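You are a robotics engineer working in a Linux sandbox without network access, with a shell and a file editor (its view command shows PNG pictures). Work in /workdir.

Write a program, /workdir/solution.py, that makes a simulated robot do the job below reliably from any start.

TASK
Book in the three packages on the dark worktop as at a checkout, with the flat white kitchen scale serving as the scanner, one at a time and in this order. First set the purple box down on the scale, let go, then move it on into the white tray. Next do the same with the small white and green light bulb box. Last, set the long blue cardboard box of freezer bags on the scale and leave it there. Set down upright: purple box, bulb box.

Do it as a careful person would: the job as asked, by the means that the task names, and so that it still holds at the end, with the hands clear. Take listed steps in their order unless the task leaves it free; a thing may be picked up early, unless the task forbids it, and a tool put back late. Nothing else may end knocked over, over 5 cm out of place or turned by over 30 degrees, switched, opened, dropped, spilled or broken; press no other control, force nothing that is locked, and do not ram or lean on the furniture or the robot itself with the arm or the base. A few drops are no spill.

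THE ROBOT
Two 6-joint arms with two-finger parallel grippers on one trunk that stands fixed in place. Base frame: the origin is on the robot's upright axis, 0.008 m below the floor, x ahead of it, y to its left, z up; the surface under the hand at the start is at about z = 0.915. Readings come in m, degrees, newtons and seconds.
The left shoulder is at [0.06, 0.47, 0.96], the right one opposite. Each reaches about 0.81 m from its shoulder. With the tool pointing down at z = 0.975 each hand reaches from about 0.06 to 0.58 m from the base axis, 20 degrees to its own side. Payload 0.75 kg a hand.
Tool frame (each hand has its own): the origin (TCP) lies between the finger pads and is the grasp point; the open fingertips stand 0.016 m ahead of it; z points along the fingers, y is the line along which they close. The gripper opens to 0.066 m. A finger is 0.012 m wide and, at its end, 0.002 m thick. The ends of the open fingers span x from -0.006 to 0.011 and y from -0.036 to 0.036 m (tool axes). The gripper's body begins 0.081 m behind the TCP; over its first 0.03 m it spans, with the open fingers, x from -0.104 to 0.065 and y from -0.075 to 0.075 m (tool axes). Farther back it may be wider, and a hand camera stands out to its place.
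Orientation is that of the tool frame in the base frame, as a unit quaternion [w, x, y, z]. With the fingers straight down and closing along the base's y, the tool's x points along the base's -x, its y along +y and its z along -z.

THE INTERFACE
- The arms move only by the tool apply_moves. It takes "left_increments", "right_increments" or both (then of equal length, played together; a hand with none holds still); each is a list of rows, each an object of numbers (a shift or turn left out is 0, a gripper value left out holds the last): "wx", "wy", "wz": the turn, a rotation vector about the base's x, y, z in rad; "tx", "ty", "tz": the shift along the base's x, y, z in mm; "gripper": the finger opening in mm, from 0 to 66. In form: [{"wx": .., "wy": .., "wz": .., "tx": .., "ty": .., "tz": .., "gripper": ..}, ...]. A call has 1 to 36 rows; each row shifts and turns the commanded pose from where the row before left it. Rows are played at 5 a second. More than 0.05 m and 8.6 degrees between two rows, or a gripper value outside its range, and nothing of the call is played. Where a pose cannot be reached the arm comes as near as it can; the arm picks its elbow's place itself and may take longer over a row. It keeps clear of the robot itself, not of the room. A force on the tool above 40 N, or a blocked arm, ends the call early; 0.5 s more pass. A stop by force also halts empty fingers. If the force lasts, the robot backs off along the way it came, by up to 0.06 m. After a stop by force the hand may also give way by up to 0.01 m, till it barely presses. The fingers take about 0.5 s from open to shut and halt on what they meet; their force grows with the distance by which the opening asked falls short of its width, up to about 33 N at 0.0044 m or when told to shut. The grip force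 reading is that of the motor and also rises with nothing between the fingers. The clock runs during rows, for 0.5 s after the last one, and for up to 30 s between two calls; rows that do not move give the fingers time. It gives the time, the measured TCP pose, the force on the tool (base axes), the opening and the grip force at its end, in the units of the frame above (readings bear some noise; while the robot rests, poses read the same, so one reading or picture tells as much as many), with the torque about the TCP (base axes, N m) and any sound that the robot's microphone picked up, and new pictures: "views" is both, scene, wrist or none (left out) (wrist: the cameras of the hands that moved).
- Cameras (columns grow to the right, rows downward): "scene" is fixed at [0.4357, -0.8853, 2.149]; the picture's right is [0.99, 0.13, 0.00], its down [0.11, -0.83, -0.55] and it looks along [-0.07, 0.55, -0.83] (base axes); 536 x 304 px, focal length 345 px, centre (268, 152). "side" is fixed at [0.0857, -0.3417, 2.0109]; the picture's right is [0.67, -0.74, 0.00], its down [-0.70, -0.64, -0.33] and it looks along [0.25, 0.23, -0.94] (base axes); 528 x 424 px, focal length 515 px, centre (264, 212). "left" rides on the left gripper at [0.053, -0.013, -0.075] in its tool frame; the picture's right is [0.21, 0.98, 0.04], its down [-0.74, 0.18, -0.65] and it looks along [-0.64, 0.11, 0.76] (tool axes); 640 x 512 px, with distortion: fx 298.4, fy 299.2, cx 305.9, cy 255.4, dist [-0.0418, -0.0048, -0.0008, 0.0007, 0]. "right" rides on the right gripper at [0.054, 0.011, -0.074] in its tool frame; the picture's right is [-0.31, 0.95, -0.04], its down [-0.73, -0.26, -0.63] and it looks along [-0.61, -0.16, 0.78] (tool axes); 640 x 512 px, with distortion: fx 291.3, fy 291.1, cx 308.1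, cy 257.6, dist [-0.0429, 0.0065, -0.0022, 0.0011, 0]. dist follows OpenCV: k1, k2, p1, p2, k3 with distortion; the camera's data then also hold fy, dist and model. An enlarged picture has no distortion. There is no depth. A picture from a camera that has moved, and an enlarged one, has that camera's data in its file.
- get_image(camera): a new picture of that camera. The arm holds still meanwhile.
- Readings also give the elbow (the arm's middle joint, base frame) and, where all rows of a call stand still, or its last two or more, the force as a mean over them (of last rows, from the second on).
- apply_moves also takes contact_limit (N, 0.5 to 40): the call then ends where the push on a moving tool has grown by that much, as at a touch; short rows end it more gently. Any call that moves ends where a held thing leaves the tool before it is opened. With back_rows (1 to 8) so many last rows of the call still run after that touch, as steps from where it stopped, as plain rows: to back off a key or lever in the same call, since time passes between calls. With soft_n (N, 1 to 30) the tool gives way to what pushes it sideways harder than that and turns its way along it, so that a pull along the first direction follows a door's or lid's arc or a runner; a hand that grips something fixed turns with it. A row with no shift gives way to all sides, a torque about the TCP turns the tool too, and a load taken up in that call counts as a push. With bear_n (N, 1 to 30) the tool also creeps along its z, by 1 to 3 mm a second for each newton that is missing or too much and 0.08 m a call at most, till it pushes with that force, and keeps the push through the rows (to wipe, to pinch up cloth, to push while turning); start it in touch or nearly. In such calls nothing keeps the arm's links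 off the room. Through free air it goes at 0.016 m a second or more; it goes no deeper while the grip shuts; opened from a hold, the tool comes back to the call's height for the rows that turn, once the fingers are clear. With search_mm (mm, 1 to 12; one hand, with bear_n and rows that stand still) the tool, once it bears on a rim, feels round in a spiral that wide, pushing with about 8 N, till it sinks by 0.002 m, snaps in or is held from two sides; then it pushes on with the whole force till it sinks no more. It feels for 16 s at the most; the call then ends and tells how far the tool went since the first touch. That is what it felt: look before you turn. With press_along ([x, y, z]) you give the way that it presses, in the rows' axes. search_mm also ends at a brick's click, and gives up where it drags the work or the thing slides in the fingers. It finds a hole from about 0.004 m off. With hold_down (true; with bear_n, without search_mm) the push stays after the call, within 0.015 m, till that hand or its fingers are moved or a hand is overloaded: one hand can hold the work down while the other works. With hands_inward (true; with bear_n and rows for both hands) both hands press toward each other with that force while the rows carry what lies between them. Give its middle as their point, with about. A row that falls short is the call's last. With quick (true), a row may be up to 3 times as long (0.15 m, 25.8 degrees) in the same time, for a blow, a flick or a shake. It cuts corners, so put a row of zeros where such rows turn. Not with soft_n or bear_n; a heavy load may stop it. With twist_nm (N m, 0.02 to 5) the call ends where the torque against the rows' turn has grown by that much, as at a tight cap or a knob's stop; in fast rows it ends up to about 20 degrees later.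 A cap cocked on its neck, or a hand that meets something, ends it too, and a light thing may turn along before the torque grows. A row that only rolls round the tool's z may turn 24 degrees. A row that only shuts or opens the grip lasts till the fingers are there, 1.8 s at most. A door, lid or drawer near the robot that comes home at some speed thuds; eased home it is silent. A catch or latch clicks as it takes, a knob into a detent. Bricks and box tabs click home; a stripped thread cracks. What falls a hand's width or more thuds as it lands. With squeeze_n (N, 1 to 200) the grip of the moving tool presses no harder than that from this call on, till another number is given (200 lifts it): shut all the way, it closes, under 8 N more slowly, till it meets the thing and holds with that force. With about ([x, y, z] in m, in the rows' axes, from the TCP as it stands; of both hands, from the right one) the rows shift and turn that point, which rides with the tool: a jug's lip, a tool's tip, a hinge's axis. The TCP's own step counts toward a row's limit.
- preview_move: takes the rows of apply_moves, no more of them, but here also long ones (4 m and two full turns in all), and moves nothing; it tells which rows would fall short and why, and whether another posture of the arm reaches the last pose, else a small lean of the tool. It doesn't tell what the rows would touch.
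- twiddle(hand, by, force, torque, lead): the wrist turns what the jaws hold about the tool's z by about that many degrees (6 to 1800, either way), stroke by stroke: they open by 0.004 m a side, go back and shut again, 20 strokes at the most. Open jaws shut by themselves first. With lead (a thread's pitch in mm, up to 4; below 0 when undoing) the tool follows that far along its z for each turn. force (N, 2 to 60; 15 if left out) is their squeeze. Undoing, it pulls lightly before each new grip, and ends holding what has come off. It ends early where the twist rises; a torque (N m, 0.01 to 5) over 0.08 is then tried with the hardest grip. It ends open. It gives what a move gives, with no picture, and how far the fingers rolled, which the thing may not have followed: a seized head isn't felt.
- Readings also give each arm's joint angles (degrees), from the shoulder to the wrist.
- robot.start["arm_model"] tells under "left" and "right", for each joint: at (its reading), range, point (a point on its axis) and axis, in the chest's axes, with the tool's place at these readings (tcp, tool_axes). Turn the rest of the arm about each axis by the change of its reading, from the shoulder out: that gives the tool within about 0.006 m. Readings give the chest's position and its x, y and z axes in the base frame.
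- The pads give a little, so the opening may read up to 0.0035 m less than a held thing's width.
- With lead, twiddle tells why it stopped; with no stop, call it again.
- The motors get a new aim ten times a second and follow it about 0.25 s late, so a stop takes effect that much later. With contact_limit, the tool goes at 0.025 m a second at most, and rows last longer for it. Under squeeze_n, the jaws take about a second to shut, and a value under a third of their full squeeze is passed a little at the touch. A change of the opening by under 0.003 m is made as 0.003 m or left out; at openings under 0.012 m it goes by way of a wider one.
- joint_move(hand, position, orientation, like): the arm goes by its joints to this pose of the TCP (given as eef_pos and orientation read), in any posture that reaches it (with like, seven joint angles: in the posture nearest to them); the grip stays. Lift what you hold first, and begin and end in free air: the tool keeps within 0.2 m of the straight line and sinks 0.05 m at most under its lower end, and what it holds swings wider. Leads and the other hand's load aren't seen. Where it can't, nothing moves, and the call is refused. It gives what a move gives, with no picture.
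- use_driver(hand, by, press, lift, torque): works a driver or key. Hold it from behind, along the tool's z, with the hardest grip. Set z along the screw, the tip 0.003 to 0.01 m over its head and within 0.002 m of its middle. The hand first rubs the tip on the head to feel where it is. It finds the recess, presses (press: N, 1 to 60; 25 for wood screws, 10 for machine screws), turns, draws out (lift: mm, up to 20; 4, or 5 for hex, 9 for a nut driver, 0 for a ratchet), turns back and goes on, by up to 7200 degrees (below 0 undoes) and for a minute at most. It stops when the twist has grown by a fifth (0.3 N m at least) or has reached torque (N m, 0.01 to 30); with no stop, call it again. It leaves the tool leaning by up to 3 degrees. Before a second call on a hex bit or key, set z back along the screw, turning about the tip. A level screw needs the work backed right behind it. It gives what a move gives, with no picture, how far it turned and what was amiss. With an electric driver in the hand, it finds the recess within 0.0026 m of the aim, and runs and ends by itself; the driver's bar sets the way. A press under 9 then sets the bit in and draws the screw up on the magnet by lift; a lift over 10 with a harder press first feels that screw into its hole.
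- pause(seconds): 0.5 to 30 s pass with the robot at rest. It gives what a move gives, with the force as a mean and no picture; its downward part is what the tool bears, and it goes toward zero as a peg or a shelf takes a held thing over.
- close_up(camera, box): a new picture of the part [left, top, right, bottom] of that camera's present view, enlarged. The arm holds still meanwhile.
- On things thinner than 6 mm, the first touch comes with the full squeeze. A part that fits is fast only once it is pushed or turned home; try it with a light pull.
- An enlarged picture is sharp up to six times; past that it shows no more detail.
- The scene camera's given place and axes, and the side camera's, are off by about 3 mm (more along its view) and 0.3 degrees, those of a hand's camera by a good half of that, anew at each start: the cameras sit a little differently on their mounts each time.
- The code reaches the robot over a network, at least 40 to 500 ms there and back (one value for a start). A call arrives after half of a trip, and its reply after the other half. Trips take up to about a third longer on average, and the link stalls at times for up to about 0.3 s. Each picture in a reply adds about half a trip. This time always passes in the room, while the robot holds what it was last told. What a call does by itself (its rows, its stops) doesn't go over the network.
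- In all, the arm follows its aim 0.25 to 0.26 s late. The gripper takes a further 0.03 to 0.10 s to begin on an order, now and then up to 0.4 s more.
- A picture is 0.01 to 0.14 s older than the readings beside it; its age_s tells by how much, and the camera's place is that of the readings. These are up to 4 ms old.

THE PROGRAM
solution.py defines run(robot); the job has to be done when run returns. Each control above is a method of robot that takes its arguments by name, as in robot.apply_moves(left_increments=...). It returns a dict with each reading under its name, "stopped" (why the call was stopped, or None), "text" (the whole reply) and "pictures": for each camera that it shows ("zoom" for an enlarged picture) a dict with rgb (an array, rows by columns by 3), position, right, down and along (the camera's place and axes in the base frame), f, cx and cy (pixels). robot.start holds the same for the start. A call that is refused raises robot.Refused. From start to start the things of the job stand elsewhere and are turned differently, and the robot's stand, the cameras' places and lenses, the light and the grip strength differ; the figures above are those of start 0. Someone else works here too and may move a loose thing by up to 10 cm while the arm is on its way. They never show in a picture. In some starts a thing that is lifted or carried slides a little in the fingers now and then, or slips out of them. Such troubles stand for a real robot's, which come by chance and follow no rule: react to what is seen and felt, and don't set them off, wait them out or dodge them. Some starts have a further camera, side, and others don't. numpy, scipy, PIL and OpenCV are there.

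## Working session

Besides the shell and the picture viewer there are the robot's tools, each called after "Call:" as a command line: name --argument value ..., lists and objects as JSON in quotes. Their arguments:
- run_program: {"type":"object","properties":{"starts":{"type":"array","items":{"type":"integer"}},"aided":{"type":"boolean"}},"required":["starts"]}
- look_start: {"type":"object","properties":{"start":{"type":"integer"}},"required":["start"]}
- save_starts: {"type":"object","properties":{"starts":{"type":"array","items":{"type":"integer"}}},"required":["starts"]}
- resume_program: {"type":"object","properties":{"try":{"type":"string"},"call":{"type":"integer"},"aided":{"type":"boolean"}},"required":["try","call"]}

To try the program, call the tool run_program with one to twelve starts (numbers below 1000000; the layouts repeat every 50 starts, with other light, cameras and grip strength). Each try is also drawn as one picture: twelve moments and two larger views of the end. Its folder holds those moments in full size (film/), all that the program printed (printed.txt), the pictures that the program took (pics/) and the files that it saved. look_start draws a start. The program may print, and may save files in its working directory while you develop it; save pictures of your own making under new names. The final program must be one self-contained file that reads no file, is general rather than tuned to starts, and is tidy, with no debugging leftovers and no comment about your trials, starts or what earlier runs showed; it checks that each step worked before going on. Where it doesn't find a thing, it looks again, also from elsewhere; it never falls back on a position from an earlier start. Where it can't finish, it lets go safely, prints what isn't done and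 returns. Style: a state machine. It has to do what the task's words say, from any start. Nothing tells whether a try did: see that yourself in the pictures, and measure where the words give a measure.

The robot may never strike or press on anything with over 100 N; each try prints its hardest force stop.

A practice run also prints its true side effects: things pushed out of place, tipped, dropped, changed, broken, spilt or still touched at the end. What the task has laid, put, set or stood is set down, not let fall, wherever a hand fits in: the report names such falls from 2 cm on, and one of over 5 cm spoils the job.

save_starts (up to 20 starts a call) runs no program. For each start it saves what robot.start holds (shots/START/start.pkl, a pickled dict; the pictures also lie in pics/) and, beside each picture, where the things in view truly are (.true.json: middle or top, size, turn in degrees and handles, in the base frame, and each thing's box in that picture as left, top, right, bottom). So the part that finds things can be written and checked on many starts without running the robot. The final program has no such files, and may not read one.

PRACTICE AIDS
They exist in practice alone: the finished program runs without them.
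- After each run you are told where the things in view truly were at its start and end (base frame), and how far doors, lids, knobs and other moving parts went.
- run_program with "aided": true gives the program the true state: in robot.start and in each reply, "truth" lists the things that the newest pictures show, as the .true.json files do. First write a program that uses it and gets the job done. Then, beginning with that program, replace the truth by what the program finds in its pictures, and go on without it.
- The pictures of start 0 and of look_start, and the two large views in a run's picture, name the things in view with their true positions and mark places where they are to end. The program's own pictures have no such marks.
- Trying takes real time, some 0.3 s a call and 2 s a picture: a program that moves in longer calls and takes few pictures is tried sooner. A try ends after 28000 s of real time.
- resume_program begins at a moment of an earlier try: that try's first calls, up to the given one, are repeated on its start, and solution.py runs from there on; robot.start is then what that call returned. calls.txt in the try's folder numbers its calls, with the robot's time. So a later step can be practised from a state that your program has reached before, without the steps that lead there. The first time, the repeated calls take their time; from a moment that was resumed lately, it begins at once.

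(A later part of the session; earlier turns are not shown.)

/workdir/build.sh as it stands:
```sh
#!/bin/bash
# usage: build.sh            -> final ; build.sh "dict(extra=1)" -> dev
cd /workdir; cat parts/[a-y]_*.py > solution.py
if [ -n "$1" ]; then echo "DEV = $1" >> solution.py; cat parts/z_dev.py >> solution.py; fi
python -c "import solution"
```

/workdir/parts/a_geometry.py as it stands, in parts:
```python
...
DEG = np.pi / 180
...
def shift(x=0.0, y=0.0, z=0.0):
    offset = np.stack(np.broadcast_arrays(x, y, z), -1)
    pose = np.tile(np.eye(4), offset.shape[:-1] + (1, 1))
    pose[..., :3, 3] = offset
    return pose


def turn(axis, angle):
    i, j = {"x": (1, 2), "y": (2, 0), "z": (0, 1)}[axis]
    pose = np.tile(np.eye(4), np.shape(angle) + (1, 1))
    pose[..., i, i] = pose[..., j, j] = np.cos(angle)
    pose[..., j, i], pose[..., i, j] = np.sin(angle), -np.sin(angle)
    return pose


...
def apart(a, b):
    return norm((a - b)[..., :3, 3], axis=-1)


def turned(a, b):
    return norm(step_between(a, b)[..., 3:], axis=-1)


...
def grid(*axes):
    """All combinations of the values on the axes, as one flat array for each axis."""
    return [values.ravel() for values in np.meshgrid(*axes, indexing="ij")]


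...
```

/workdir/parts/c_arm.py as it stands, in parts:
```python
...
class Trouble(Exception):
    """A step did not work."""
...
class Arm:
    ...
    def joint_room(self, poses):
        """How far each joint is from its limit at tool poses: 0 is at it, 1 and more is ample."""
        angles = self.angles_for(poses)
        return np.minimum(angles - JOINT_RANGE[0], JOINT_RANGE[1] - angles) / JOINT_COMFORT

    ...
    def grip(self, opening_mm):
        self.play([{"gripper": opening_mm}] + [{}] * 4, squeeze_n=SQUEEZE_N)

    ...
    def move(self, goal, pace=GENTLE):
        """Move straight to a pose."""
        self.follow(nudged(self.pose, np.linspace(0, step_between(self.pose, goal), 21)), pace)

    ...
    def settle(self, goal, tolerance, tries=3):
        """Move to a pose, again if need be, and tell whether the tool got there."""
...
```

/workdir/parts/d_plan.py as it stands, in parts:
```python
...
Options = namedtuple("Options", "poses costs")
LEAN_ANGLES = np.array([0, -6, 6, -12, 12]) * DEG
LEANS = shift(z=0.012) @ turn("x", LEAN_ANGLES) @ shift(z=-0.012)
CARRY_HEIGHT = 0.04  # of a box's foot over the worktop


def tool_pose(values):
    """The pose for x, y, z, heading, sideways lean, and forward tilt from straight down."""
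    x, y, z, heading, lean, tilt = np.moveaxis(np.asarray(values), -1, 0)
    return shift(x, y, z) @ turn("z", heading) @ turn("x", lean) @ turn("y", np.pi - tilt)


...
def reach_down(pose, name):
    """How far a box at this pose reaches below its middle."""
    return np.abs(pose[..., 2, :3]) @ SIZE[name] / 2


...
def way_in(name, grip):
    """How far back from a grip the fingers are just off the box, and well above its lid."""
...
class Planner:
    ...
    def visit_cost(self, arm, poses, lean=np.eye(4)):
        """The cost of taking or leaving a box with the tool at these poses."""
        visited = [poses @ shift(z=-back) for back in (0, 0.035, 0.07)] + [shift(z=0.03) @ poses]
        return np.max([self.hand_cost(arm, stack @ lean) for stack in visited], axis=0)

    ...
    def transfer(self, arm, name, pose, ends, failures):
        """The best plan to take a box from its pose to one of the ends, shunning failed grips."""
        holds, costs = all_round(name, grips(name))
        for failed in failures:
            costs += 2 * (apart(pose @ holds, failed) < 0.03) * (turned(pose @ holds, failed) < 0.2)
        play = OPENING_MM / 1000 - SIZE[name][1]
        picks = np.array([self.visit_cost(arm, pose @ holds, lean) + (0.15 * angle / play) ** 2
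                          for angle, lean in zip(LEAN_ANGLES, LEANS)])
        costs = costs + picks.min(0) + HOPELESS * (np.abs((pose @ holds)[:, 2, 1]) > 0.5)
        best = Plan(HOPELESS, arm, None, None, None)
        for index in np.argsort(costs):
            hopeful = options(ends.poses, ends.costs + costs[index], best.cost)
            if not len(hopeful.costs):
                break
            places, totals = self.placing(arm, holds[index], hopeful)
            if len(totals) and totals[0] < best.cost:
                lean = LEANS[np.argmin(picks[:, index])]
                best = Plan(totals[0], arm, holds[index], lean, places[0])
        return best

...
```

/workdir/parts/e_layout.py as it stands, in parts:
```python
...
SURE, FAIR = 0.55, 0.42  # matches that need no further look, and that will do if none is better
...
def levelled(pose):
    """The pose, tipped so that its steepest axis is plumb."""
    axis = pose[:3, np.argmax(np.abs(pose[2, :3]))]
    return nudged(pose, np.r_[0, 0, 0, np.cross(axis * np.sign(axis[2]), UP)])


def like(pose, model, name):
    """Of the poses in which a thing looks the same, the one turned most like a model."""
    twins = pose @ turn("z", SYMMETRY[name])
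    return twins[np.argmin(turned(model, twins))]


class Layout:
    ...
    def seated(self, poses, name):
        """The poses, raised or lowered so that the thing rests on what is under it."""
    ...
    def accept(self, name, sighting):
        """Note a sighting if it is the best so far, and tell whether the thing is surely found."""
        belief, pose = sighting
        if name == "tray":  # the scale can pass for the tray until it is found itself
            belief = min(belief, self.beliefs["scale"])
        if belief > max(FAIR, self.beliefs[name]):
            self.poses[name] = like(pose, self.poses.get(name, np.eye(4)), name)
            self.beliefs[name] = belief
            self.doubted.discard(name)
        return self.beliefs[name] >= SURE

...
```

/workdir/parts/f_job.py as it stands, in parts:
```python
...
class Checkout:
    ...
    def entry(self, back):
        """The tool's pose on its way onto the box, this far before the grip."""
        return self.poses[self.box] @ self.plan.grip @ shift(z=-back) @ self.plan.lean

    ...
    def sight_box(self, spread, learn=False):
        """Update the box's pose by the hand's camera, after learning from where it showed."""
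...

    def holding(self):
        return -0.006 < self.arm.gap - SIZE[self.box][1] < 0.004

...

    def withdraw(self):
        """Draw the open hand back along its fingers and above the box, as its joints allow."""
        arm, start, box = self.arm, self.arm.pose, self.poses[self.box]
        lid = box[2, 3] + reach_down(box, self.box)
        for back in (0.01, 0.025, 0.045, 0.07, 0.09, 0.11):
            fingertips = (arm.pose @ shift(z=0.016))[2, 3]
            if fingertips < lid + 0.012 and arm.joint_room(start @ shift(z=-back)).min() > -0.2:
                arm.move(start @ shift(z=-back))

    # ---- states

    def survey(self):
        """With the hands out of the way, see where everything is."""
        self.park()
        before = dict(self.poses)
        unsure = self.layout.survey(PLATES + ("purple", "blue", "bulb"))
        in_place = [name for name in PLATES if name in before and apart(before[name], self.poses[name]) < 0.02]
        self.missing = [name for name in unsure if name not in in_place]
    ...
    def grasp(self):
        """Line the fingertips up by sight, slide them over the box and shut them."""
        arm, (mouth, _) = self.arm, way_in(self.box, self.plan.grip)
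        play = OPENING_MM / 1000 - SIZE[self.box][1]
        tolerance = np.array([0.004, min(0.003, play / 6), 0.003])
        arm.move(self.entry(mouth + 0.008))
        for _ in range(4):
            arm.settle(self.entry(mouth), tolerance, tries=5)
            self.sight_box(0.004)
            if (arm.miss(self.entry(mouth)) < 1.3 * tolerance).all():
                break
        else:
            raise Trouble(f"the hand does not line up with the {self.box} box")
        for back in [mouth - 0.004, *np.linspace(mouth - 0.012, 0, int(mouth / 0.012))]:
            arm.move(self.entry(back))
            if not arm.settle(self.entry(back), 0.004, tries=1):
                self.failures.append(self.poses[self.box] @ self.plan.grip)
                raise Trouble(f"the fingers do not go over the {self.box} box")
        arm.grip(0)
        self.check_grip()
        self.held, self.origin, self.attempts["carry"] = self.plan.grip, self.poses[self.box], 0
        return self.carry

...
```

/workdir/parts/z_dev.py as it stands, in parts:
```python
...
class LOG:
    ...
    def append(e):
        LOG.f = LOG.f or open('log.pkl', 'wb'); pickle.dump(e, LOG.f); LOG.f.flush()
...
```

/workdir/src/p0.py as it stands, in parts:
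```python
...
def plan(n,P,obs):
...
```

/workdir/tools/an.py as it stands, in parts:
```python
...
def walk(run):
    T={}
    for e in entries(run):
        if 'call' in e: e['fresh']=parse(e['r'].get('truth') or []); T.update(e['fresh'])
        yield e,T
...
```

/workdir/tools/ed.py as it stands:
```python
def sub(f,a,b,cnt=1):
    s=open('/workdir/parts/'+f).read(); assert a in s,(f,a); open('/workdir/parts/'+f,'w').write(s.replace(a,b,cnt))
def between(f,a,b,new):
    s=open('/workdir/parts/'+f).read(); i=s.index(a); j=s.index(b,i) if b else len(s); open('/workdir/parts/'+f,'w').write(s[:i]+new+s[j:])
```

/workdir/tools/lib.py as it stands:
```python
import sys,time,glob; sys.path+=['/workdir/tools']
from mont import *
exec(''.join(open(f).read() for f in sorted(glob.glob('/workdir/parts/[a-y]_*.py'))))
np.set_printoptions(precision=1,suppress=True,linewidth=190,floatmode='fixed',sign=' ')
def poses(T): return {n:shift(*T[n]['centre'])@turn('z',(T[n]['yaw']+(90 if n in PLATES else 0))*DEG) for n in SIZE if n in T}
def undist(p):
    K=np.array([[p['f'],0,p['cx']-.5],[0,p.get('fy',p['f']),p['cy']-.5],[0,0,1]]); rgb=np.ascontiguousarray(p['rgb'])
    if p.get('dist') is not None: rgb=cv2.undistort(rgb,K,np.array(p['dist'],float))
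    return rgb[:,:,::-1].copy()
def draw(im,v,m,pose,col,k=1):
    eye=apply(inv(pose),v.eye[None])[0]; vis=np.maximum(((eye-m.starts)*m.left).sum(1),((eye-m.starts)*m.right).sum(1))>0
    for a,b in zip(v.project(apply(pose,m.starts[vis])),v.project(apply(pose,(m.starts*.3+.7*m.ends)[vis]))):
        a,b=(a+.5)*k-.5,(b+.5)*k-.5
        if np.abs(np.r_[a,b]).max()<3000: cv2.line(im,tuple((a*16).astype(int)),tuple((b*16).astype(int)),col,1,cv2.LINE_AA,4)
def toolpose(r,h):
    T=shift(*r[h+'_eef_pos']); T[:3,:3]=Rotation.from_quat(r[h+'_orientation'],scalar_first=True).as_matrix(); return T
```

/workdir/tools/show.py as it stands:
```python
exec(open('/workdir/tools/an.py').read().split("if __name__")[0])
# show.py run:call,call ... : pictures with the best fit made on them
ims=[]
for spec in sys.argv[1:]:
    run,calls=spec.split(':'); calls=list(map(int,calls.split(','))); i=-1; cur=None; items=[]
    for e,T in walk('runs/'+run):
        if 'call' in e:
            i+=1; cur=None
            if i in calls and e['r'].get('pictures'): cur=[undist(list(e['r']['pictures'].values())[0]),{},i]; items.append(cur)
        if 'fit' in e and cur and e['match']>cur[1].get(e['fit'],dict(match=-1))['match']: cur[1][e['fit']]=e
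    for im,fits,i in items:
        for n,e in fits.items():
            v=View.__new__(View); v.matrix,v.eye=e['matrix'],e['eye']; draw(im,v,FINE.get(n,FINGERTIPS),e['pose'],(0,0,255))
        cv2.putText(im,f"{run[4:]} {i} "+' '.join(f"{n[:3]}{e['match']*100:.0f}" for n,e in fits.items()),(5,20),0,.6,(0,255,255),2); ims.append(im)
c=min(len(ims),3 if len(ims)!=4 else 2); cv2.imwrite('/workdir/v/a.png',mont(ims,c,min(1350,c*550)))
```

Call:
run_program --starts '[63,69,52,77]' --aided true

```text
start 63: the program ran to its end; ended at 503 s after 240 calls; force stops 1, the hardest at 48 N; side effects: pack tipped; pack is still touched; pack was dropped, not set down; household box was let fall 76 cm into its place; picture: runs/016_start63/film.png
truly, at the start (base frame, m): household box middle [0.457, -0.115, 0.965], turned 28.0 degrees; kitchen scale pan top [0.467, 0.048, 0.933], turned -93.0 degrees; fruit tray top [0.42, 0.277, 0.921], turned -87.0 degrees; bulb box middle [0.36, -0.239, 0.97], turned -59.0 degrees; household box middle [0.494, -0.32, 0.94], turned 50.0 degrees; kitchen scale tare button middle [0.361, -0.002, 0.934], slid to -0.0 (shut 0.0, open 0.002); fruit tray middle [0.42, 0.277, 0.922], turned -87.0 degrees; kitchen scale middle [0.449, 0.048, 0.924], turned -93.0 degrees; mini oven door middle [0.586, 0.277, 1.127], turned to 0.0 degrees (shut 0.0, open 86.0); mini oven function dial middle [0.576, -0.002, 1.132], turned to 0.0 degrees (shut 0.0, open 140.0); mini oven timer dial middle [0.576, -0.002, 1.036], turned to 0.0 degrees (shut 0.0, open 240.0); mini oven temperature dial middle [0.576, -0.002, 1.227], turned to 0.0 degrees (shut 0.0, open 240.0); worktop drawer middle [0.534, 0.149, 0.769], slid to 0.0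 (shut 0.0, open 0.4); blender plug middle [0.653, -0.197, 0.939], turned -16.0 degrees
truly, at the end (base frame, m): household box middle [0.115, -0.002, 0.2], turned 2.0 degrees; kitchen scale pan top [0.467, 0.047, 0.933], turned -93.0 degrees; fruit tray top [0.42, 0.277, 0.921], turned -87.0 degrees; bulb box middle [0.36, -0.239, 0.97], turned -59.0 degrees; household box middle [0.494, -0.32, 0.94], turned 50.0 degrees; fruit tray middle [0.42, 0.277, 0.922], turned -87.0 degrees; kitchen scale tare button middle [0.361, -0.002, 0.934], slid to -0.0 (shut 0.0, open 0.002); kitchen scale middle [0.449, 0.048, 0.924], turned -93.0 degrees
truly, parts that move: kitchen scale tare button slides from 0 (shut) to 2 (open) mm: -0 at the start, -0 to -0 on the way, -0 at the end; mini oven door turns from 0 (shut) to 86 (open) degrees: 0 at the start, 0 to 0 on the way, 0 at the end; mini oven function dial turns from 0 (shut) to 140 (open) degrees: 0 at the start, 0 to 0 on the way, 0 at the end; mini oven timer dial turns from 0 (shut) to 240 (open) degrees: 0 at the start, 0 to 0 on the way, 0 at the end; mini oven temperature dial turns from 0 (shut) to 240 (open) degrees: 0 at the start, 0 to 0 on the way, 0 at the end; worktop drawer slides from 0 (shut) to 400 (open) mm: 0 at the start, 0 to 0 on the way, 0 at the end; blender speed dial turns from 0 (shut) to 120 (open) degrees: 0 at the start, 0 to 0 on the way, 0 at the end; drill bit case lid turns from 0 (shut) to 100 (open) degrees: 0 at the start, 0 to 0 on the way, 0 at the end
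done: purple box, scale
approach: the purple box is not where it was
grasp: the hand does not line up with the purple box
not seen: purple
approach: the purple box is not where it was
not seen: purple
not seen: purple
not seen: purple
Not done: purple box to the tray; bulb box to the scale; bulb box to the tray; blue box to the scale (not seen: purple)

start 69: the program ran to its end; ended at 305 s after 213 calls; force stops 0; side effects: none; picture: runs/016_start69/film.png
truly, at the start (base frame, m): household box middle [0.313, -0.187, 0.961], turned -102.0 degrees; kitchen scale pan top [0.389, 0.0, 0.929], turned -94.0 degrees; fruit tray top [0.345, 0.235, 0.917], turned -90.0 degrees; bulb box middle [0.405, -0.255, 0.966], turned -17.0 degrees; household box middle [0.383, -0.39, 0.936], turned -165.0 degrees; kitchen scale tare button middle [0.281, -0.047, 0.93], slid to -0.0 (shut 0.0, open 0.002); kitchen scale middle [0.371, 0.001, 0.92], turned -94.0 degrees; mini oven function dial middle [0.505, -0.058, 1.128], turned to 0.0 degrees (shut 0.0, open 140.0); fruit tray middle [0.345, 0.235, 0.918], turned -90.0 degrees; mini oven timer dial middle [0.505, -0.058, 1.032], turned to 0.0 degrees (shut 0.0, open 240.0); mini oven temperature dial middle [0.505, -0.058, 1.223], turned to 0.0 degrees (shut 0.0, open 240.0); mini oven door middle [0.522, 0.22, 1.123], turned to 0.0 degrees (shut 0.0, open 86.0); blender plug middle [0.505, -0.308, 0.935], turned 17.0 degrees; blender speed dial middle [0.625, -0.269, 1.011], turned to 0.0 degrees (shut 0.0, open 120.0); worktop drawer middle [0.467, 0.094, 0.765], slid to 0.0 (shut 0.0, open 0.4); blender jug rotor middle [0.7, -0.285, 1.097], turned to 0.0 degrees (shut 0.0, open 360.0)
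truly, at the end (base frame, m): household box middle [0.342, 0.283, 0.967], turned 0.0 degrees; kitchen scale pan top [0.389, 0.0, 0.929], turned -94.0 degrees; fruit tray top [0.345, 0.235, 0.917], turned -90.0 degrees; bulb box middle [0.346, 0.184, 0.972], turned -90.0 degrees; household box middle [0.384, -0.005, 0.954], turned -114.0 degrees; fruit tray middle [0.345, 0.235, 0.918], turned -90.0 degrees; kitchen scale tare button middle [0.281, -0.047, 0.93], slid to -0.0 (shut 0.0, open 0.002); kitchen scale middle [0.371, 0.001, 0.92], turned -94.0 degrees; mini oven door middle [0.522, 0.22, 1.123], turned to 0.0 degrees (shut 0.0, open 86.0); washing machine power button middle [0.238, 0.575, 0.843], slid to -0.0 (shut 0.0, open 0.003)
truly, parts that move: kitchen scale tare button slides from 0 (shut) to 2 (open) mm: -0 at the start, -0 to -0 on the way, -0 at the end; mini oven function dial turns from 0 (shut) to 140 (open) degrees: 0 at the start, 0 to 0 on the way, 0 at the end; mini oven timer dial turns from 0 (shut) to 240 (open) degrees: 0 at the start, 0 to 0 on the way, 0 at the end; mini oven temperature dial turns from 0 (shut) to 240 (open) degrees: 0 at the start, 0 to 0 on the way, 0 at the end; mini oven door turns from 0 (shut) to 86 (open) degrees: 0 at the start, 0 to 0 on the way, 0 at the end; blender speed dial turns from 0 (shut) to 120 (open) degrees: 0 at the start, 0 to 0 on the way, 0 at the end; worktop drawer slides from 0 (shut) to 400 (open) mm: 0 at the start, 0 to 0 on the way, 0 at the end; blender jug rotor turns from 0 (shut) to 360 (open) degrees: 0 at the start, 0 to 0 on the way, 0 at the end
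done: purple box, scale
done: purple box, tray
done: bulb box, scale
done: bulb box, tray
done: blue box, scale

start 52: the program ran to its end; ended at 405 s after 241 calls; force stops 0; side effects: none; picture: runs/016_start52/film.png
truly, at the start (base frame, m): household box middle [0.337, -0.112, 0.953], turned 76.0 degrees; kitchen scale pan top [0.381, 0.058, 0.921], turned -84.0 degrees; fruit tray top [0.339, 0.298, 0.909], turned -94.0 degrees; bulb box middle [0.372, -0.227, 0.958], turned -91.0 degrees; household box middle [0.354, -0.3, 0.928], turned 176.0 degrees; kitchen scale tare button middle [0.283, -0.008, 0.922], slid to -0.0 (shut 0.0, open 0.002); kitchen scale middle [0.363, 0.056, 0.912], turned -84.0 degrees; mini oven function dial middle [0.499, 0.015, 1.12], turned to 0.0 degrees (shut 0.0, open 140.0); mini oven timer dial middle [0.499, 0.015, 1.024], turned to 0.0 degrees (shut 0.0, open 240.0); mini oven temperature dial middle [0.499, 0.015, 1.215], turned to 0.0 degrees (shut 0.0, open 240.0); fruit tray middle [0.339, 0.298, 0.91], turned -94.0 degrees; mini oven door middle [0.507, 0.294, 1.115], turned to 0.0 degrees (shut 0.0, open 86.0); blender plug middle [0.525, -0.19, 0.927], turned 10.0 degrees; blender speed dial middle [0.627, -0.192, 1.003], turned to 0.0 degrees (shut 0.0, open 120.0); worktop drawer middle [0.456, 0.166, 0.757], slid to 0.0 (shut 0.0, open 0.4); drill bit case middle [0.667, -0.06, 1.034], turned -88.0 degrees
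truly, at the end (base frame, m): household box middle [0.35, 0.341, 0.959], turned 175.0 degrees; kitchen scale pan top [0.381, 0.058, 0.921], turned -84.0 degrees; fruit tray top [0.341, 0.295, 0.909], turned -94.0 degrees; bulb box middle [0.34, 0.241, 0.964], turned -85.0 degrees; household box middle [0.379, 0.052, 0.946], turned -103.0 degrees; fruit tray middle [0.341, 0.295, 0.91], turned -94.0 degrees; kitchen scale tare button middle [0.283, -0.008, 0.922], slid to -0.0 (shut 0.0, open 0.002); kitchen scale middle [0.363, 0.056, 0.912], turned -84.0 degrees; mini oven door middle [0.507, 0.294, 1.115], turned to 0.0 degrees (shut 0.0, open 86.0)
truly, parts that move: kitchen scale tare button slides from 0 (shut) to 2 (open) mm: -0 at the start, -0 to -0 on the way, -0 at the end; mini oven function dial turns from 0 (shut) to 140 (open) degrees: 0 at the start, 0 to 0 on the way, 0 at the end; mini oven timer dial turns from 0 (shut) to 240 (open) degrees: 0 at the start, 0 to 0 on the way, 0 at the end; mini oven temperature dial turns from 0 (shut) to 240 (open) degrees: 0 at the start, 0 to 0 on the way, 0 at the end; mini oven door turns from 0 (shut) to 86 (open) degrees: 0 at the start, 0 to 0 on the way, 0 at the end; blender speed dial turns from 0 (shut) to 120 (open) degrees: 0 at the start, 0 to 0 on the way, 0 at the end; worktop drawer slides from 0 (shut) to 400 (open) mm: 0 at the start, 0 to 0 on the way, 0 at the end; drill bit case lid turns from 0 (shut) to 100 (open) degrees: 0 at the start, 0 to 0 on the way, 0 at the end
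done: purple box, scale
done: purple box, tray
done: bulb box, scale
done: bulb box, tray
approach: the blue box is not where it was
done: blue box, scale

start 77: the program ran to its end; ended at 360 s after 235 calls; force stops 0; side effects: none; picture: runs/016_start77/film.png
truly, at the start (base frame, m): household box middle [0.357, -0.165, 0.96], turned -120.0 degrees; kitchen scale pan top [0.42, 0.04, 0.928], turned -81.0 degrees; fruit tray top [0.352, 0.274, 0.916], turned -83.0 degrees; bulb box middle [0.475, -0.268, 0.965], turned 136.0 degrees; household box middle [0.461, -0.38, 0.935], turned 34.0 degrees; kitchen scale tare button middle [0.326, -0.03, 0.929], slid to -0.0 (shut 0.0, open 0.002); kitchen scale middle [0.403, 0.037, 0.919], turned -81.0 degrees; fruit tray middle [0.352, 0.274, 0.917], turned -83.0 degrees; mini oven function dial middle [0.535, 0.004, 1.127], turned to 0.0 degrees (shut 0.0, open 140.0); mini oven timer dial middle [0.535, 0.004, 1.031], turned to 0.0 degrees (shut 0.0, open 240.0); mini oven temperature dial middle [0.535, 0.004, 1.222], turned to 0.0 degrees (shut 0.0, open 240.0); mini oven door middle [0.524, 0.282, 1.122], turned to 0.0 degrees (shut 0.0, open 86.0); blender plug middle [0.575, -0.222, 0.934], turned 13.0 degrees; blender speed dial middle [0.677, -0.194, 1.01], turned to 0.0 degrees (shut 0.0, open 120.0); worktop drawer middle [0.482, 0.151, 0.764], slid to 0.0 (shut 0.0, open 0.4); drill bit case middle [0.708, -0.06, 1.041], turned -84.0 degrees
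truly, at the end (base frame, m): household box middle [0.347, 0.32, 0.966], turned 7.0 degrees; kitchen scale pan top [0.42, 0.04, 0.928], turned -81.0 degrees; fruit tray top [0.354, 0.273, 0.916], turned -83.0 degrees; bulb box middle [0.361, 0.226, 0.971], turned 107.0 degrees; household box middle [0.417, 0.03, 0.953], turned 71.0 degrees; fruit tray middle [0.354, 0.273, 0.917], turned -83.0 degrees; kitchen scale tare button middle [0.326, -0.03, 0.929], slid to -0.0 (shut 0.0, open 0.002); mini oven door middle [0.524, 0.282, 1.122], turned to 0.0 degrees (shut 0.0, open 86.0); kitchen scale middle [0.403, 0.037, 0.919], turned -81.0 degrees; washing machine power button middle [0.206, 0.606, 0.842], slid to -0.0 (shut 0.0, open 0.003)
truly, parts that move: kitchen scale tare button slides from 0 (shut) to 2 (open) mm: -0 at the start, -0 to -0 on the way, -0 at the end; mini oven function dial turns from 0 (shut) to 140 (open) degrees: 0 at the start, 0 to 0 on the way, 0 at the end; mini oven timer dial turns from 0 (shut) to 240 (open) degrees: 0 at the start, 0 to 0 on the way, 0 at the end; mini oven temperature dial turns from 0 (shut) to 240 (open) degrees: 0 at the start, 0 to 0 on the way, 0 at the end; mini oven door turns from 0 (shut) to 86 (open) degrees: 0 at the start, 0 to 0 on the way, 0 at the end; blender speed dial turns from 0 (shut) to 120 (open) degrees: 0 at the start, 0 to 0 on the way, 0 at the end; worktop drawer slides from 0 (shut) to 400 (open) mm: 0 at the start, 0 to 0 on the way, 0 at the end; drill bit case lid turns from 0 (shut) to 100 (open) degrees: 0 at the start, 0 to 0 on the way, 0 at the end
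done: purple box, scale
the purple box slid in the fingers
done: purple box, tray
done: bulb box, scale
done: bulb box, tray
approach: the blue box is not where it was
done: blue box, scale
```

```bash
cd /workdir && python tools/sum.py runs/016_* | cut -c1-330; python tools/an.py runs/016_start63 all > /tmp/a.txt; grep -E "accept (scale|tray|purple)|^(survey|search|aim|inspect|grasp|approach|recover)|learn|force|get_image|fit" /tmp/a.txt | cut -c1-130 | head -90
```

```text
start52 sea lS lT rS lT sea rec sea rS sea  | beliefs sc65 tr73 pu56 bl60 bu64 | missed pu bl bu bu bu bu bu bu bu | zooms 25 unlearnt 0 wrist [ 27  45  66] Fz 15 5 20 | moved blue77@180app | cpu 54 mem 319
start63 sea rS sea rec sea lT rec sea rec sea sea sea giv  | beliefs pu58 bl63 bu57 sc60 tr84 | missed sc tr tr sc@ sc tr tr tr tr tr tr tr sc tr pu tr tr tr tr tr tr sc tr pu tr pu tr pu tr pu tr pu tr pu tr pu sc tr pu tr pu tr pu tr pu tr pu tr pu tr pu sc tr pu tr pu tr pu tr pu tr pu tr pu tr pu sc tr pu tr pu tr pu tr pu t
start69 sea rS lT rS lT rS  | beliefs pu58 bl59 bu61 sc58 tr56 | missed sc tr tr sc@ tr sc@ tr | zooms 27 unlearnt 0 wrist [ 56  74  74] Fz 7 5 15 | moved | cpu 41 mem 297
start77 sea rS lT rS lT sea rec sea rS sea  | beliefs sc64 tr65 pu60 bl57 bu57 | missed bl bu bu bu bu bu bu bu | zooms 21 unlearnt 0 wrist [ 20  51  68] Fz 9 3 16 | moved blue71@179app | cpu 53 mem 318
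survey None None None
      accept scale 0.36 [-4.2 30.0 -7.0  0.0  0.0  2.5]
      accept tray 0.39 [-4.2 46.8 -7.0  0.0  0.0  0.0]
      accept purple 0.69 [ 0.2 22.2 -7.0  0.0  0.0 -0.1]
search None None None
   10 get_image right None
      accept scale 0.60 [-8.9 17.8  0.1  0.6 -0.1  0.3]
      accept tray 0.28 [  35.1 -200.0   -7.5    4.6    0.0   88.0]
   13 get_image left None
      accept tray 0.84 [-10.2  14.6   7.7   2.3   0.8   0.8]
inspect purple scale right
   16 get_image right ([0.457, -0.115, 0.965], 28.0, 0)
      fit scale 0.77 [-18.1  -1.1  -3.3   2.7   6.1   0.0]
      fit scale 0.46 [  4.4  23.8 -14.1   0.9  -2.9 -93.9]
      fit scale 0.45 [ -3.9 -16.2  -5.2  -0.6   3.1  84.1]
      fit scale 0.78 [-18.0  -1.0  -3.5   2.8   6.1  -0.0]
      fit scale 0.78 [-18.1  -1.2  -3.1   2.7   6.2   0.1]
      fit scale 0.78 [-18.1  -1.2  -3.2   2.7   6.2   0.1]
      fit scale 0.77 [-18.1  -1.2  -3.1   2.7   6.2   0.1]
      learn True [-7.0 24.2 -2.9 -2.1 -6.3  0.2]
approach purple scale right
   18 get_image right ([0.457, -0.115, 0.965], 28.0, 0)
      fit purple 0.73 [-7.0 17.2 -3.2  0.7 -0.4  0.1]
      fit purple 0.73 [-7.0 17.2 -3.2  0.7 -0.4  0.1]
      fit purple 0.73 [-7.0 17.2 -3.1  0.7 -0.4  0.1]
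      learn True [ 7.8  6.1 -3.4 -0.7  0.4 -0.2]
grasp purple scale right [ 2.1  0.5 -0.7 -5.5 -0.8  0.3 -7.3 21.4 -4.7] [ 0.9 -0.3  1.0]
   21 get_image right ([0.457, -0.115, 0.965], 28.0, 0)
      fit purple 0.76 [-3.5 20.8 -5.1  0.6  0.1  0.3]
      fit purple 0.76 [-3.4 20.8 -5.1  0.6  0.0  0.2]
      fit purple 0.76 [-3.4 20.8 -5.1  0.6  0.0  0.2]
   30 get_image right ([0.456, -0.115, 1.003], 28.0, 0)
   32 get_image right ([0.449, -0.078, 1.004], 41.0, 0)
   34 get_image right ([0.446, -0.046, 1.001], 53.0, 1)
   36 get_image right ([0.441, -0.013, 1.0], 66.0, 1)
   38 get_image right ([0.44, 0.017, 0.999], 76.0, 1)
aim purple scale right
      accept scale 0.55 [-1.4 20.5 -7.0  0.0 -0.0 -1.6]
   53 get_image right ([0.44, 0.018, 0.983], 77.0, 0)
      fit purple 0.77 [-4.3 23.7 -3.0  1.4 -0.3  0.3]
      fit purple 0.77 [-4.3 23.7 -3.0  1.4 -0.3  0.3]
      fit purple 0.77 [-4.3 23.8 -3.0  1.4 -0.3  0.3]
survey purple scale right
      accept scale 0.49 [-3.6 22.9 -7.0  0.0 -0.0 -0.6]
      accept tray 0.43 [-4.8 45.7 -7.0  0.0  0.0  0.4]
      accept purple 0.82 [ 0.5 27.6 -7.0  0.0 -0.0 -0.4]
search purple scale right
   61 get_image right ([0.44, 0.018, 0.983], 77.0, 0)
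      accept tray 0.26 [  67.5 -851.1  -18.7   -0.3    1.7   -1.5]
   64 get_image left ([0.44, 0.018, 0.983], 77.0, 0)
      accept tray 0.84 [-19.3  29.1  10.1   3.1   3.6   2.7]
   67 get_image right ([0.44, 0.018, 0.983], 77.0, 0)
      accept tray 0.65 [ -1.1  26.6 -10.3   0.1   0.9  -0.4]
   70 get_image left ([0.44, 0.018, 0.983], 77.0, 0)
      accept tray 0.95 [-19.0  29.7   9.7   2.9   3.4   2.3]
   73 get_image right ([0.44, 0.018, 0.983], 77.0, 0)
      accept tray 0.13 [ -23.8 -400.2   -8.6    2.2    1.2   77.1]
   76 get_image left ([0.44, 0.018, 0.983], 77.0, 0)
      accept tray 0.93 [-18.2  28.9   9.2   3.1   3.3   2.8]
inspect purple tray left
   79 get_image left ([0.44, 0.018, 0.983], 77.0, 0)
      fit tray 0.83 [-1.3  7.1 -3.5  0.6 -0.8  0.1]
      fit tray 0.83 [-2.0  6.5 -1.6  0.8  0.2  0.3]
      fit tray 0.83 [-1.0  7.6 -4.4  0.4 -1.1  0.1]
      fit tray 0.83 [-1.5  7.0 -3.1  0.6 -0.6  0.1]
      fit tray 0.83 [-2.1  6.4 -1.3  0.9  0.3  0.3]
      fit tray 0.83 [-2.0  6.4 -1.4  0.9  0.3  0.3]
      fit tray 0.83 [-2.0  6.4 -1.4  0.8  0.2  0.3]
      learn True [-9.4 12.3 18.5  2.2  3.4  2.4]
approach purple tray left
   81 get_image left ([0.448, -0.001, 0.983], 60.0, 0)
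      fit purple 0.39 [-8.3 30.3 14.7  2.1 -1.6  7.8]
      fit purple 0.39 [-8.3 30.5 14.8  2.2 -1.5  7.8]
      fit purple 0.39 [-12.6  25.2  12.4   1.1  -2.0  12.5]
recover purple tray left
survey purple tray left
      accept scale 0.47 [-3.0 23.0 -7.0  0.0 -0.0 -1.1]
      accept tray 0.42 [-4.6 46.7 -7.0  0.0  0.0  0.2]
      accept purple 0.46 [-0.2 28.0 -7.0  0.0  0.0  0.4]
search purple tray left
   92 get_image right ([0.448, -0.001, 0.983], 60.0, 0)
      accept tray 0.27 [  65.2 -852.7  -17.1   -1.8    3.0   -2.4]
      accept purple 0.58 [-7.3 20.6 -2.2 -0.3 -0.4  0.2]
   95 get_image left ([0.448, -0.001, 0.983], 60.0, 0)
      accept tray 0.83 [-19.4  29.9   9.6   2.3   3.2   2.2]
   98 get_image right ([0.448, -0.001, 0.983], 60.0, 0)
      accept tray 0.64 [ -0.3  31.0 -11.1   1.1   0.8   0.5]
   101 get_image left ([0.448, -0.001, 0.983], 60.0, 0)
      accept tray 0.90 [-9.0 21.1  0.4  1.0  1.0  0.7]
   104 get_image right ([0.448, -0.001, 0.983], 60.0, 0)
```

```bash
cd /workdir && grep -n "^approach" /tmp/a.txt | head; awk '/^approach/{n++} n>=2 && n<=3' /tmp/a.txt | grep -vE "accept|close_up" | awk '/^search/{s=1} /^(decide|approach)/{s=0} !s' | cut -c1-170 | head -60; python tools/show.py 016_start63:79,81,64
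```

```text
39:approach purple scale right
159:approach purple tray left
209:approach purple tray left
303:approach purple scale right
approach purple tray left
   80 l n17 cmd [ 126.0 -275.4  -50.3] got [ 128.7 -273.7  -54.3] F [-23  15  -9] 0.066 
   81 get_image left ([0.448, -0.001, 0.983], 60.0, 0)
      fit purple 0.39 [-8.3 30.3 14.7  2.1 -1.6  7.8]
      fit purple 0.39 [-8.3 30.5 14.8  2.2 -1.5  7.8]
      fit purple 0.39 [-12.6  25.2  12.4   1.1  -2.0  12.5]
recover purple tray left
   82 l n5 cmd [ 0  0  0] got [ 0.2 -0.2  0.1] F [-24  16 -10] 0.066 
   83 l n3 cmd [-1.1  6.6 30.5] got [ 0.7  3.8  7.7] F [ -2   1 -11] 0.066 
survey purple tray left
   84 l n15 cmd [-359.9  183.8   50.7] got [-360.8  182.7   78.5] F [ 3 -9  8] 0.066 
decide purple tray left
choose purple tray left
approach purple tray left
   109 l n15 cmd [ 372.0 -202.8  -63.5] got [ 370.3 -204.4  -61.9] F [-22  14  -6] 0.066 
   110 get_image left ([0.457, -0.004, 0.983], 48.0, 1)
      fit purple 0.68 [-8.5 16.8 10.5  3.0  3.3 -0.8]
      fit purple 0.68 [-8.5 16.8 10.5  3.0  3.2 -0.8]
      fit purple 0.39 [-10.2  32.8  14.7   2.2  -1.1   9.2]
      learn False [-23.7  11.5 -15.0  -3.0  -3.9  13.0]
grasp purple tray left [ 0.5 -0.5 -0.5  0.5  4.0 -1.5  0.8  2.3 11.3] [ 2.2  0.6 -0.7]
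   111 l n11 cmd [ -7.3 -12.4   1.8] got [ -3.4 -12.0   1.9] F [ 2  0  5] 0.066 
   112 l n5 cmd [-0.5 -4.2 -3.9] got [ 0.9 -1.5 -1.3] F [ 3  2  8] 0.066 
   113 l n4 cmd [-4.3 -1.1 -2.8] got [-3.3  0.0  1.2] F [-7  9  4] 0.066 
   114 l n5 cmd [ 0.5 -3.6 -2.7] got [ 0.6 -2.7 -1.9] F [-4  7  8] 0.066 
   115 l n4 cmd [-1.3  1.9 -2.4] got [-2.1 -0.9  0.7] F [10 -3 14] 0.066 
   116 l n5 cmd [ 4.2  3.8 -2.7] got [-0.7  0.4  0.5] F [-6  5  8] 0.066 
   117 get_image left ([0.446, -0.008, 0.982], 43.0, 0)
      fit purple 0.62 [-7.9 20.6 11.5  2.9  2.0 -1.6]
      fit purple 0.62 [-7.8 20.6 11.5  2.9  2.0 -1.6]
      fit purple 0.62 [-7.8 20.6 11.5  2.9  2.0 -1.6]
   118 l n6 cmd [-12.6  -2.1  -3.6] got [-6.8  2.8 -1.2] F [ 8 -3 16] 0.066 
   119 l n5 cmd [-2.9 -2.4 -3.2] got [-1.1 -0.1  0.2] F [-6 10 11] 0.066 
   120 l n5 cmd [-1.6 -2.2 -3.5] got [ 0.2  0.7 -0.8] F [  4   5  18] 0.066 
   121 l n5 cmd [-0.9 -4.4 -2.0] got [-3.2 -4.8 -0.8] F [-1  9 15] 0.066 
   122 l n5 cmd [ 3.1  5.3 -2.5] got [-0.4 -0.9  0.0] F [  3   2  18] 0.066 
   123 get_image left ([0.432, -0.014, 0.982], 42.0, 0)
      fit purple 0.61 [-6.7 22.9 10.0  3.0  1.9 -1.6]
      fit purple 0.61 [-6.7 22.9 10.0  3.0  1.9 -1.6]
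      fit purple 0.61 [-6.8 22.9 10.0  3.1  1.9 -1.6]
   124 l n4 cmd [-9.2 -6.5 -0.9] got [-2.1 -1.5  0.9] F [12 -1 20] 0.066 
   125 l n4 cmd [-4.8 -2.8 -1.9] got [-4.3 -1.3  0.7] F [  4   4  18] 0.066 
   126 l n4 cmd [-0.6 -1.6 -2.6] got [-3.8  0.3 -0.3] F [-3 11 19] 0.066 
   127 l n5 cmd [ 6.1 -1.4 -1.6] got [ 2.4 -4.6 -1.6] F [-2  7 20] 0.066 
   128 l n4 cmd [ 0.8  4.1 -1.3] got [-0.4  0.6 -0.4] F [-3  6 18] 0.066 
   129 get_image left ([0.421, -0.02, 0.983], 41.0, 3)
      fit purple 0.65 [-6.5 25.3  9.2  5.9  4.0 -1.3]
      fit purple 0.65 [-6.5 25.3  9.2  5.9  4.0 -1.3]
      fit purple 0.65 [-6.5 25.3  9.2  5.9  4.0 -1.3]
   130 l n4 cmd [-15.7  -2.1  -4.1] got [-8.6  1.1  2.5] F [  8   1  25] 0.066 
   131 l n5 cmd [-5.7 -1.6 -6.1] got [-5.3  0.9  0.9] F [-1  8 25] 0.066 
   132 l n6 cmd [ 2.1 -2.9 -8.0] got [-0.8 -1.4 -0.1] F [  2   8  30] 0.066 
   133 l n6 cmd [ 0.0  0.6 -8.0] got [ 0.3 -1.1 -1.1] F [  2  10  34] 0.066 
   134 l n6 cmd [ 0.8  0.4 -6.5] got [ 0.2  0.1  2.3] F [13 -8  8] 0.066 stopped in row 6 (left hand): the force on the tool passed its limit at 48 N (the readings are fr
   135 l n9 cmd [  0.7  -0.9 -19.2] got [-1.1  0.3  0.3] F [-9  8  5] 0.066 
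   136 get_image left ([0.407, -0.019, 0.982], 40.0, 0)
      fit purple 0.63 [-6.2 23.0 12.3  3.3  1.9 -1.2]
      fit purple 0.63 [-6.2 23.0 12.3  3.3  1.9 -1.2]
      fit purple 0.63 [-6.2 22.9 12.2  3.3  1.9 -1.1]
recover purple tray left
```

View /workdir/v/a.png

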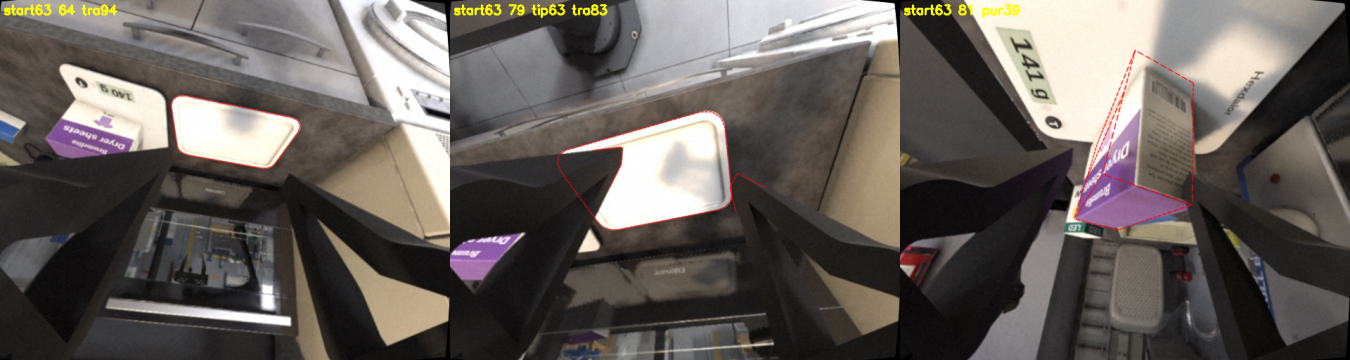

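```bash
cd /workdir && grep -E "^   1(3[7-9]|4[0-3]) " /tmp/a.txt | cut -c1-150; python tools/show.py 016_start63:110,117,129,136; python - <<'E'
exec(open('/workdir/tools/an.py').read().split("if __name__")[0])
for e,T in walk('runs/016_start63'):
    if e.get('state') in('grasp','recover'):
        p=e['plan']; print(e['state'],p['cost'],p['grip'][:3,3]*1000,Rotation.from_matrix(p['grip'][:3,:3]).as_euler('ZXY',degrees=True),Rotation.from_matrix(p['lean'][:3,:3]).as_rotvec(degrees=True),way_in('purple',p['grip']),(inv(e['poses']['purple'])@e['pose'])[:3,3]*1000)
E
```

```text
   137 l n5 cmd [ 0  0  0] got [-0.1  0.0  0.0] F [-8  8  6] 0.066 
   138 l n15 cmd [-329.0  234.7   72.1] got [-328.1  230.9   62.0] F [  4 -11   8] 0.066 
   139 close_up scene ([0.115, -0.002, 0.2], 2.0, 90)
   140 close_up scene ([0.115, -0.002, 0.2], 2.0, 90)
   141 close_up scene ([0.115, -0.002, 0.2], 2.0, 90)
   142 close_up scene ([0.115, -0.002, 0.2], 2.0, 90)
   143 close_up scene ([0.115, -0.002, 0.2], 2.0, 90)
grasp 2.2485983777363185 [-4.9  0.0 28.3] [ -0.0   0.0 142.5] [ 0.0  0.0  0.0] (np.float64(0.053), np.float64(0.069)) [-36.5   2.2  81.7]
recover 0.9612481957832222 [ 4.0 -0.0 28.9] [ 180.0    0.0  150.0] [ 0.0  0.0  0.0] (np.float64(0.049), np.float64(0.064)) [37.5 -2.0 74.3]
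grasp 5.1764507503703125 [ 4.9 -0.0 28.3] [-180.0    0.0  142.5] [-12.0   0.0   0.0] (np.float64(0.053), np.float64(0.069)) [ 45.5  27.7  61.4]
recover 5.1764507503703125 [ 4.9 -0.0 28.3] [-180.0    0.0  142.5] [-12.0   0.0   0.0] (np.float64(0.053), np.float64(0.069)) [ 40.4  18.6  64.1]
recover 1.881150912689766 [-5.7  0.0 27.7] [ -0.0   0.0 135.0] [ 0.0  0.0  0.0] (np.float64(0.059000000000000004), np.float64(0.077)) [-59.5   0.3  71.4]
```

View /workdir/v/a.png

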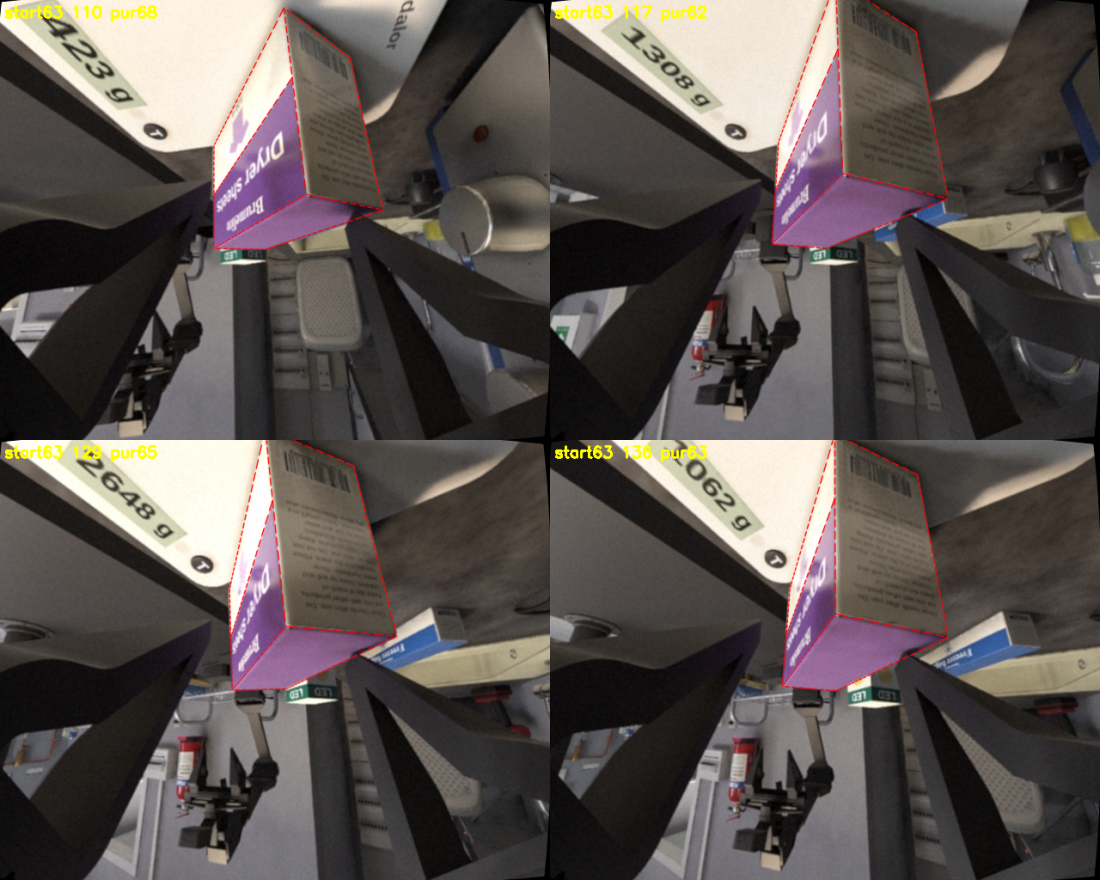

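```bash
cd /workdir && python - <<'E'
exec(open('/workdir/tools/an.py').read().split("if __name__")[0])
i=-1
for e,T in walk('runs/016_start63'):
    i+='call' in e
    if 'call' in e and i in(109,111,116,137): print(i,e['r']['left_joint angles'])
# how far the close sightings shift a box, and the misses left by settle, in good runs
D=[];N=[]
for run in sorted(glob.glob('runs/01[01456]*')):
    if 'start63' in run: continue
    last=None;best=None
    for e,T in walk(run):
        if 'fit' not in e and best is not None: D.append((apart(last,best['pose'])*1000,turned(last,best['pose'])/DEG,k,run[5:])); last=best['pose']; best=None; k+=1
        if 'state' in e:
            st=e
            if e['state']=='grasp': last=e['poses'][e['box']]; k=0
        if 'fit' in e and st['state']=='grasp' and (best is None or e['match']>best['match']): best=e
print(len(D),np.percentile([d[0] for d in D],[50,90,97]),np.bincount([d[2] for d in D]))
for d in sorted(D)[-7:]: print('%.1f %.1f %d %s'%d)
E
```

```text
109 [34.3, 34.1, 0.0, 52.5, 37.2, 75.7, -85.4]
111 [34.4, 54.3, 0.0, 14.3, 40.5, 100.2, -82.1]
116 [35.3, 53.2, 0.0, 16.4, 39.6, 99.1, -82.6]
137 [38.3, 53.2, 0.0, 15.4, 39.6, 104.2, -84.6]
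127 [ 0.6  2.0  3.9] [ 123    4]
2.6 0.4 0 011_start31
2.7 0.5 0 010_start3
3.6 0.2 0 010_start15
5.1 1.2 0 016_start69
5.1 3.9 0 014_start86
5.2 1.0 0 014_start56
10.9 1.9 0 014_start86
```

```bash
cd /workdir && python - <<'E'
exec(open('tools/ed.py').read())
between('e_layout.py','''        if name == "tray":  #''','''            self.beliefs[name] = belief''','''        if name == "tray" and name not in self.poses:  # the scale can pass for it until found
            belief = min(belief, self.beliefs["scale"])
        if belief > max(FAIR, self.beliefs[name]):
            pose = self.seated(levelled(pose), name)
            self.poses[name] = like(pose, self.poses.get(name, np.eye(4)), name)
''')
between('f_job.py','''    def withdraw(self):''','''    # ---- states''','''    def withdraw(self, margin=0.035):
        """Draw the open hand back along its fingers till they are this far above the box.

        An arm at the end of its reach tips the hand as much as that takes.
        """
        arm, start, box = self.arm, self.arm.pose, self.poses[self.box]
        lid = box[2, 3] + reach_down(box, self.box)
        lean, tilt = grid(np.arange(-16, 17, 2) * DEG, np.arange(-20, 21, 4) * DEG)
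        for back in (0.01, 0.025, 0.045, 0.07, 0.09, 0.11):
            if (arm.pose @ shift(z=0.016))[2, 3] < lid + margin:
                poses = start @ shift(z=-back) @ tipped(lean, tilt)
                overreach = np.maximum(0, -0.1 - arm.joint_room(poses).min(-1))
                arm.move(poses[np.argmin(20 * overreach + 3 * np.abs(lean) + np.abs(tilt))])

''')
between('f_job.py','''        arm.move(self.entry(mouth + 0.008))''','''        arm.grip(0)''','''        before = self.entry(mouth + 0.008)
        self.require(arm.joint_room(before).min() > -0.25, "is out of reach")
        arm.settle(shift(z=max(0.0, (before - arm.pose)[2, 3])) @ arm.pose, 0.003)
        arm.move(before)
        for looks_left in (3, 2, 1, 0):
            goal = self.entry(mouth)
            arm.settle(goal, tolerance, tries=5)
            self.sight_box(0.004)
            miss = arm.miss(self.entry(mouth))
            if (miss < 1.3 * tolerance).all():
                break
            self.require(looks_left and miss.max() < 0.008, "does not line up with the hand")
        for back in [mouth - 0.004, *np.linspace(mouth - 0.012, 0, int(mouth / 0.012))]:
            arm.move(self.entry(back))
            self.require(arm.settle(self.entry(back), 0.004, tries=1), "stops the fingers")
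''')
sub('f_job.py','''            goal = self.entry(mouth)
            arm.settle(goal, tolerance, tries=5)
''','''            arm.settle(self.entry(mouth), tolerance, tries=5)
''')
sub('f_job.py','''    def holding(self):''','''    def require(self, condition, fault):
        """Give up this grip on the box unless a condition holds."""
        if not condition:
            self.failures.append(self.poses[self.box] @ self.plan.grip)
            raise Trouble(f"the {self.box} box {fault}")

    def holding(self):''')
sub('d_plan.py','''LEAN_ANGLES = np.array([0, -6, 6, -12, 12]) * DEG
LEANS = shift(z=0.012) @ turn("x", LEAN_ANGLES) @ shift(z=-0.012)
''','''LEANS = np.array([0, -6, 6, -12, 12]) * DEG
''')
sub('d_plan.py','''def tool_pose(values):''','''def tipped(lean, tilt=0.0):
    """The turn of a hand about its fingertips, sideways and forward."""
    return shift(z=0.012) @ turn("x", lean) @ turn("y", -tilt) @ shift(z=-0.012)


def tool_pose(values):''')
sub('d_plan.py','''        picks = np.array([self.visit_cost(arm, pose @ holds, lean) + (0.15 * angle / play) ** 2
                          for angle, lean in zip(LEAN_ANGLES, LEANS)])''','''        picks = np.array([self.visit_cost(arm, pose @ holds, tipped(lean)) + (0.15 * lean / play) ** 2
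                          for lean in LEANS])''')
sub('d_plan.py','lean = LEANS[np.argmin(picks[:, index])]','lean = tipped(LEANS[np.argmin(picks[:, index])])')
E
grep -n "def withdraw" -A2 parts/f_job.py; grep -n "withdraw" parts/f_job.py
```

```text
183:    def withdraw(self, margin=0.035):
184-        """Draw the open hand back along its fingers till they are this far above the box.
185-
183:    def withdraw(self, margin=0.035):
348:        self.withdraw()
359:            self.withdraw()
364:        for action in [self.put_down, self.let_go, self.withdraw] * bool(self.arm) + [self.park]:
```

```bash
cd /workdir && sed -i '348s/self.withdraw()/self.withdraw(0.015)/' parts/f_job.py && ./build.sh "dict(noside=1)"
```

```text
(no output)
```

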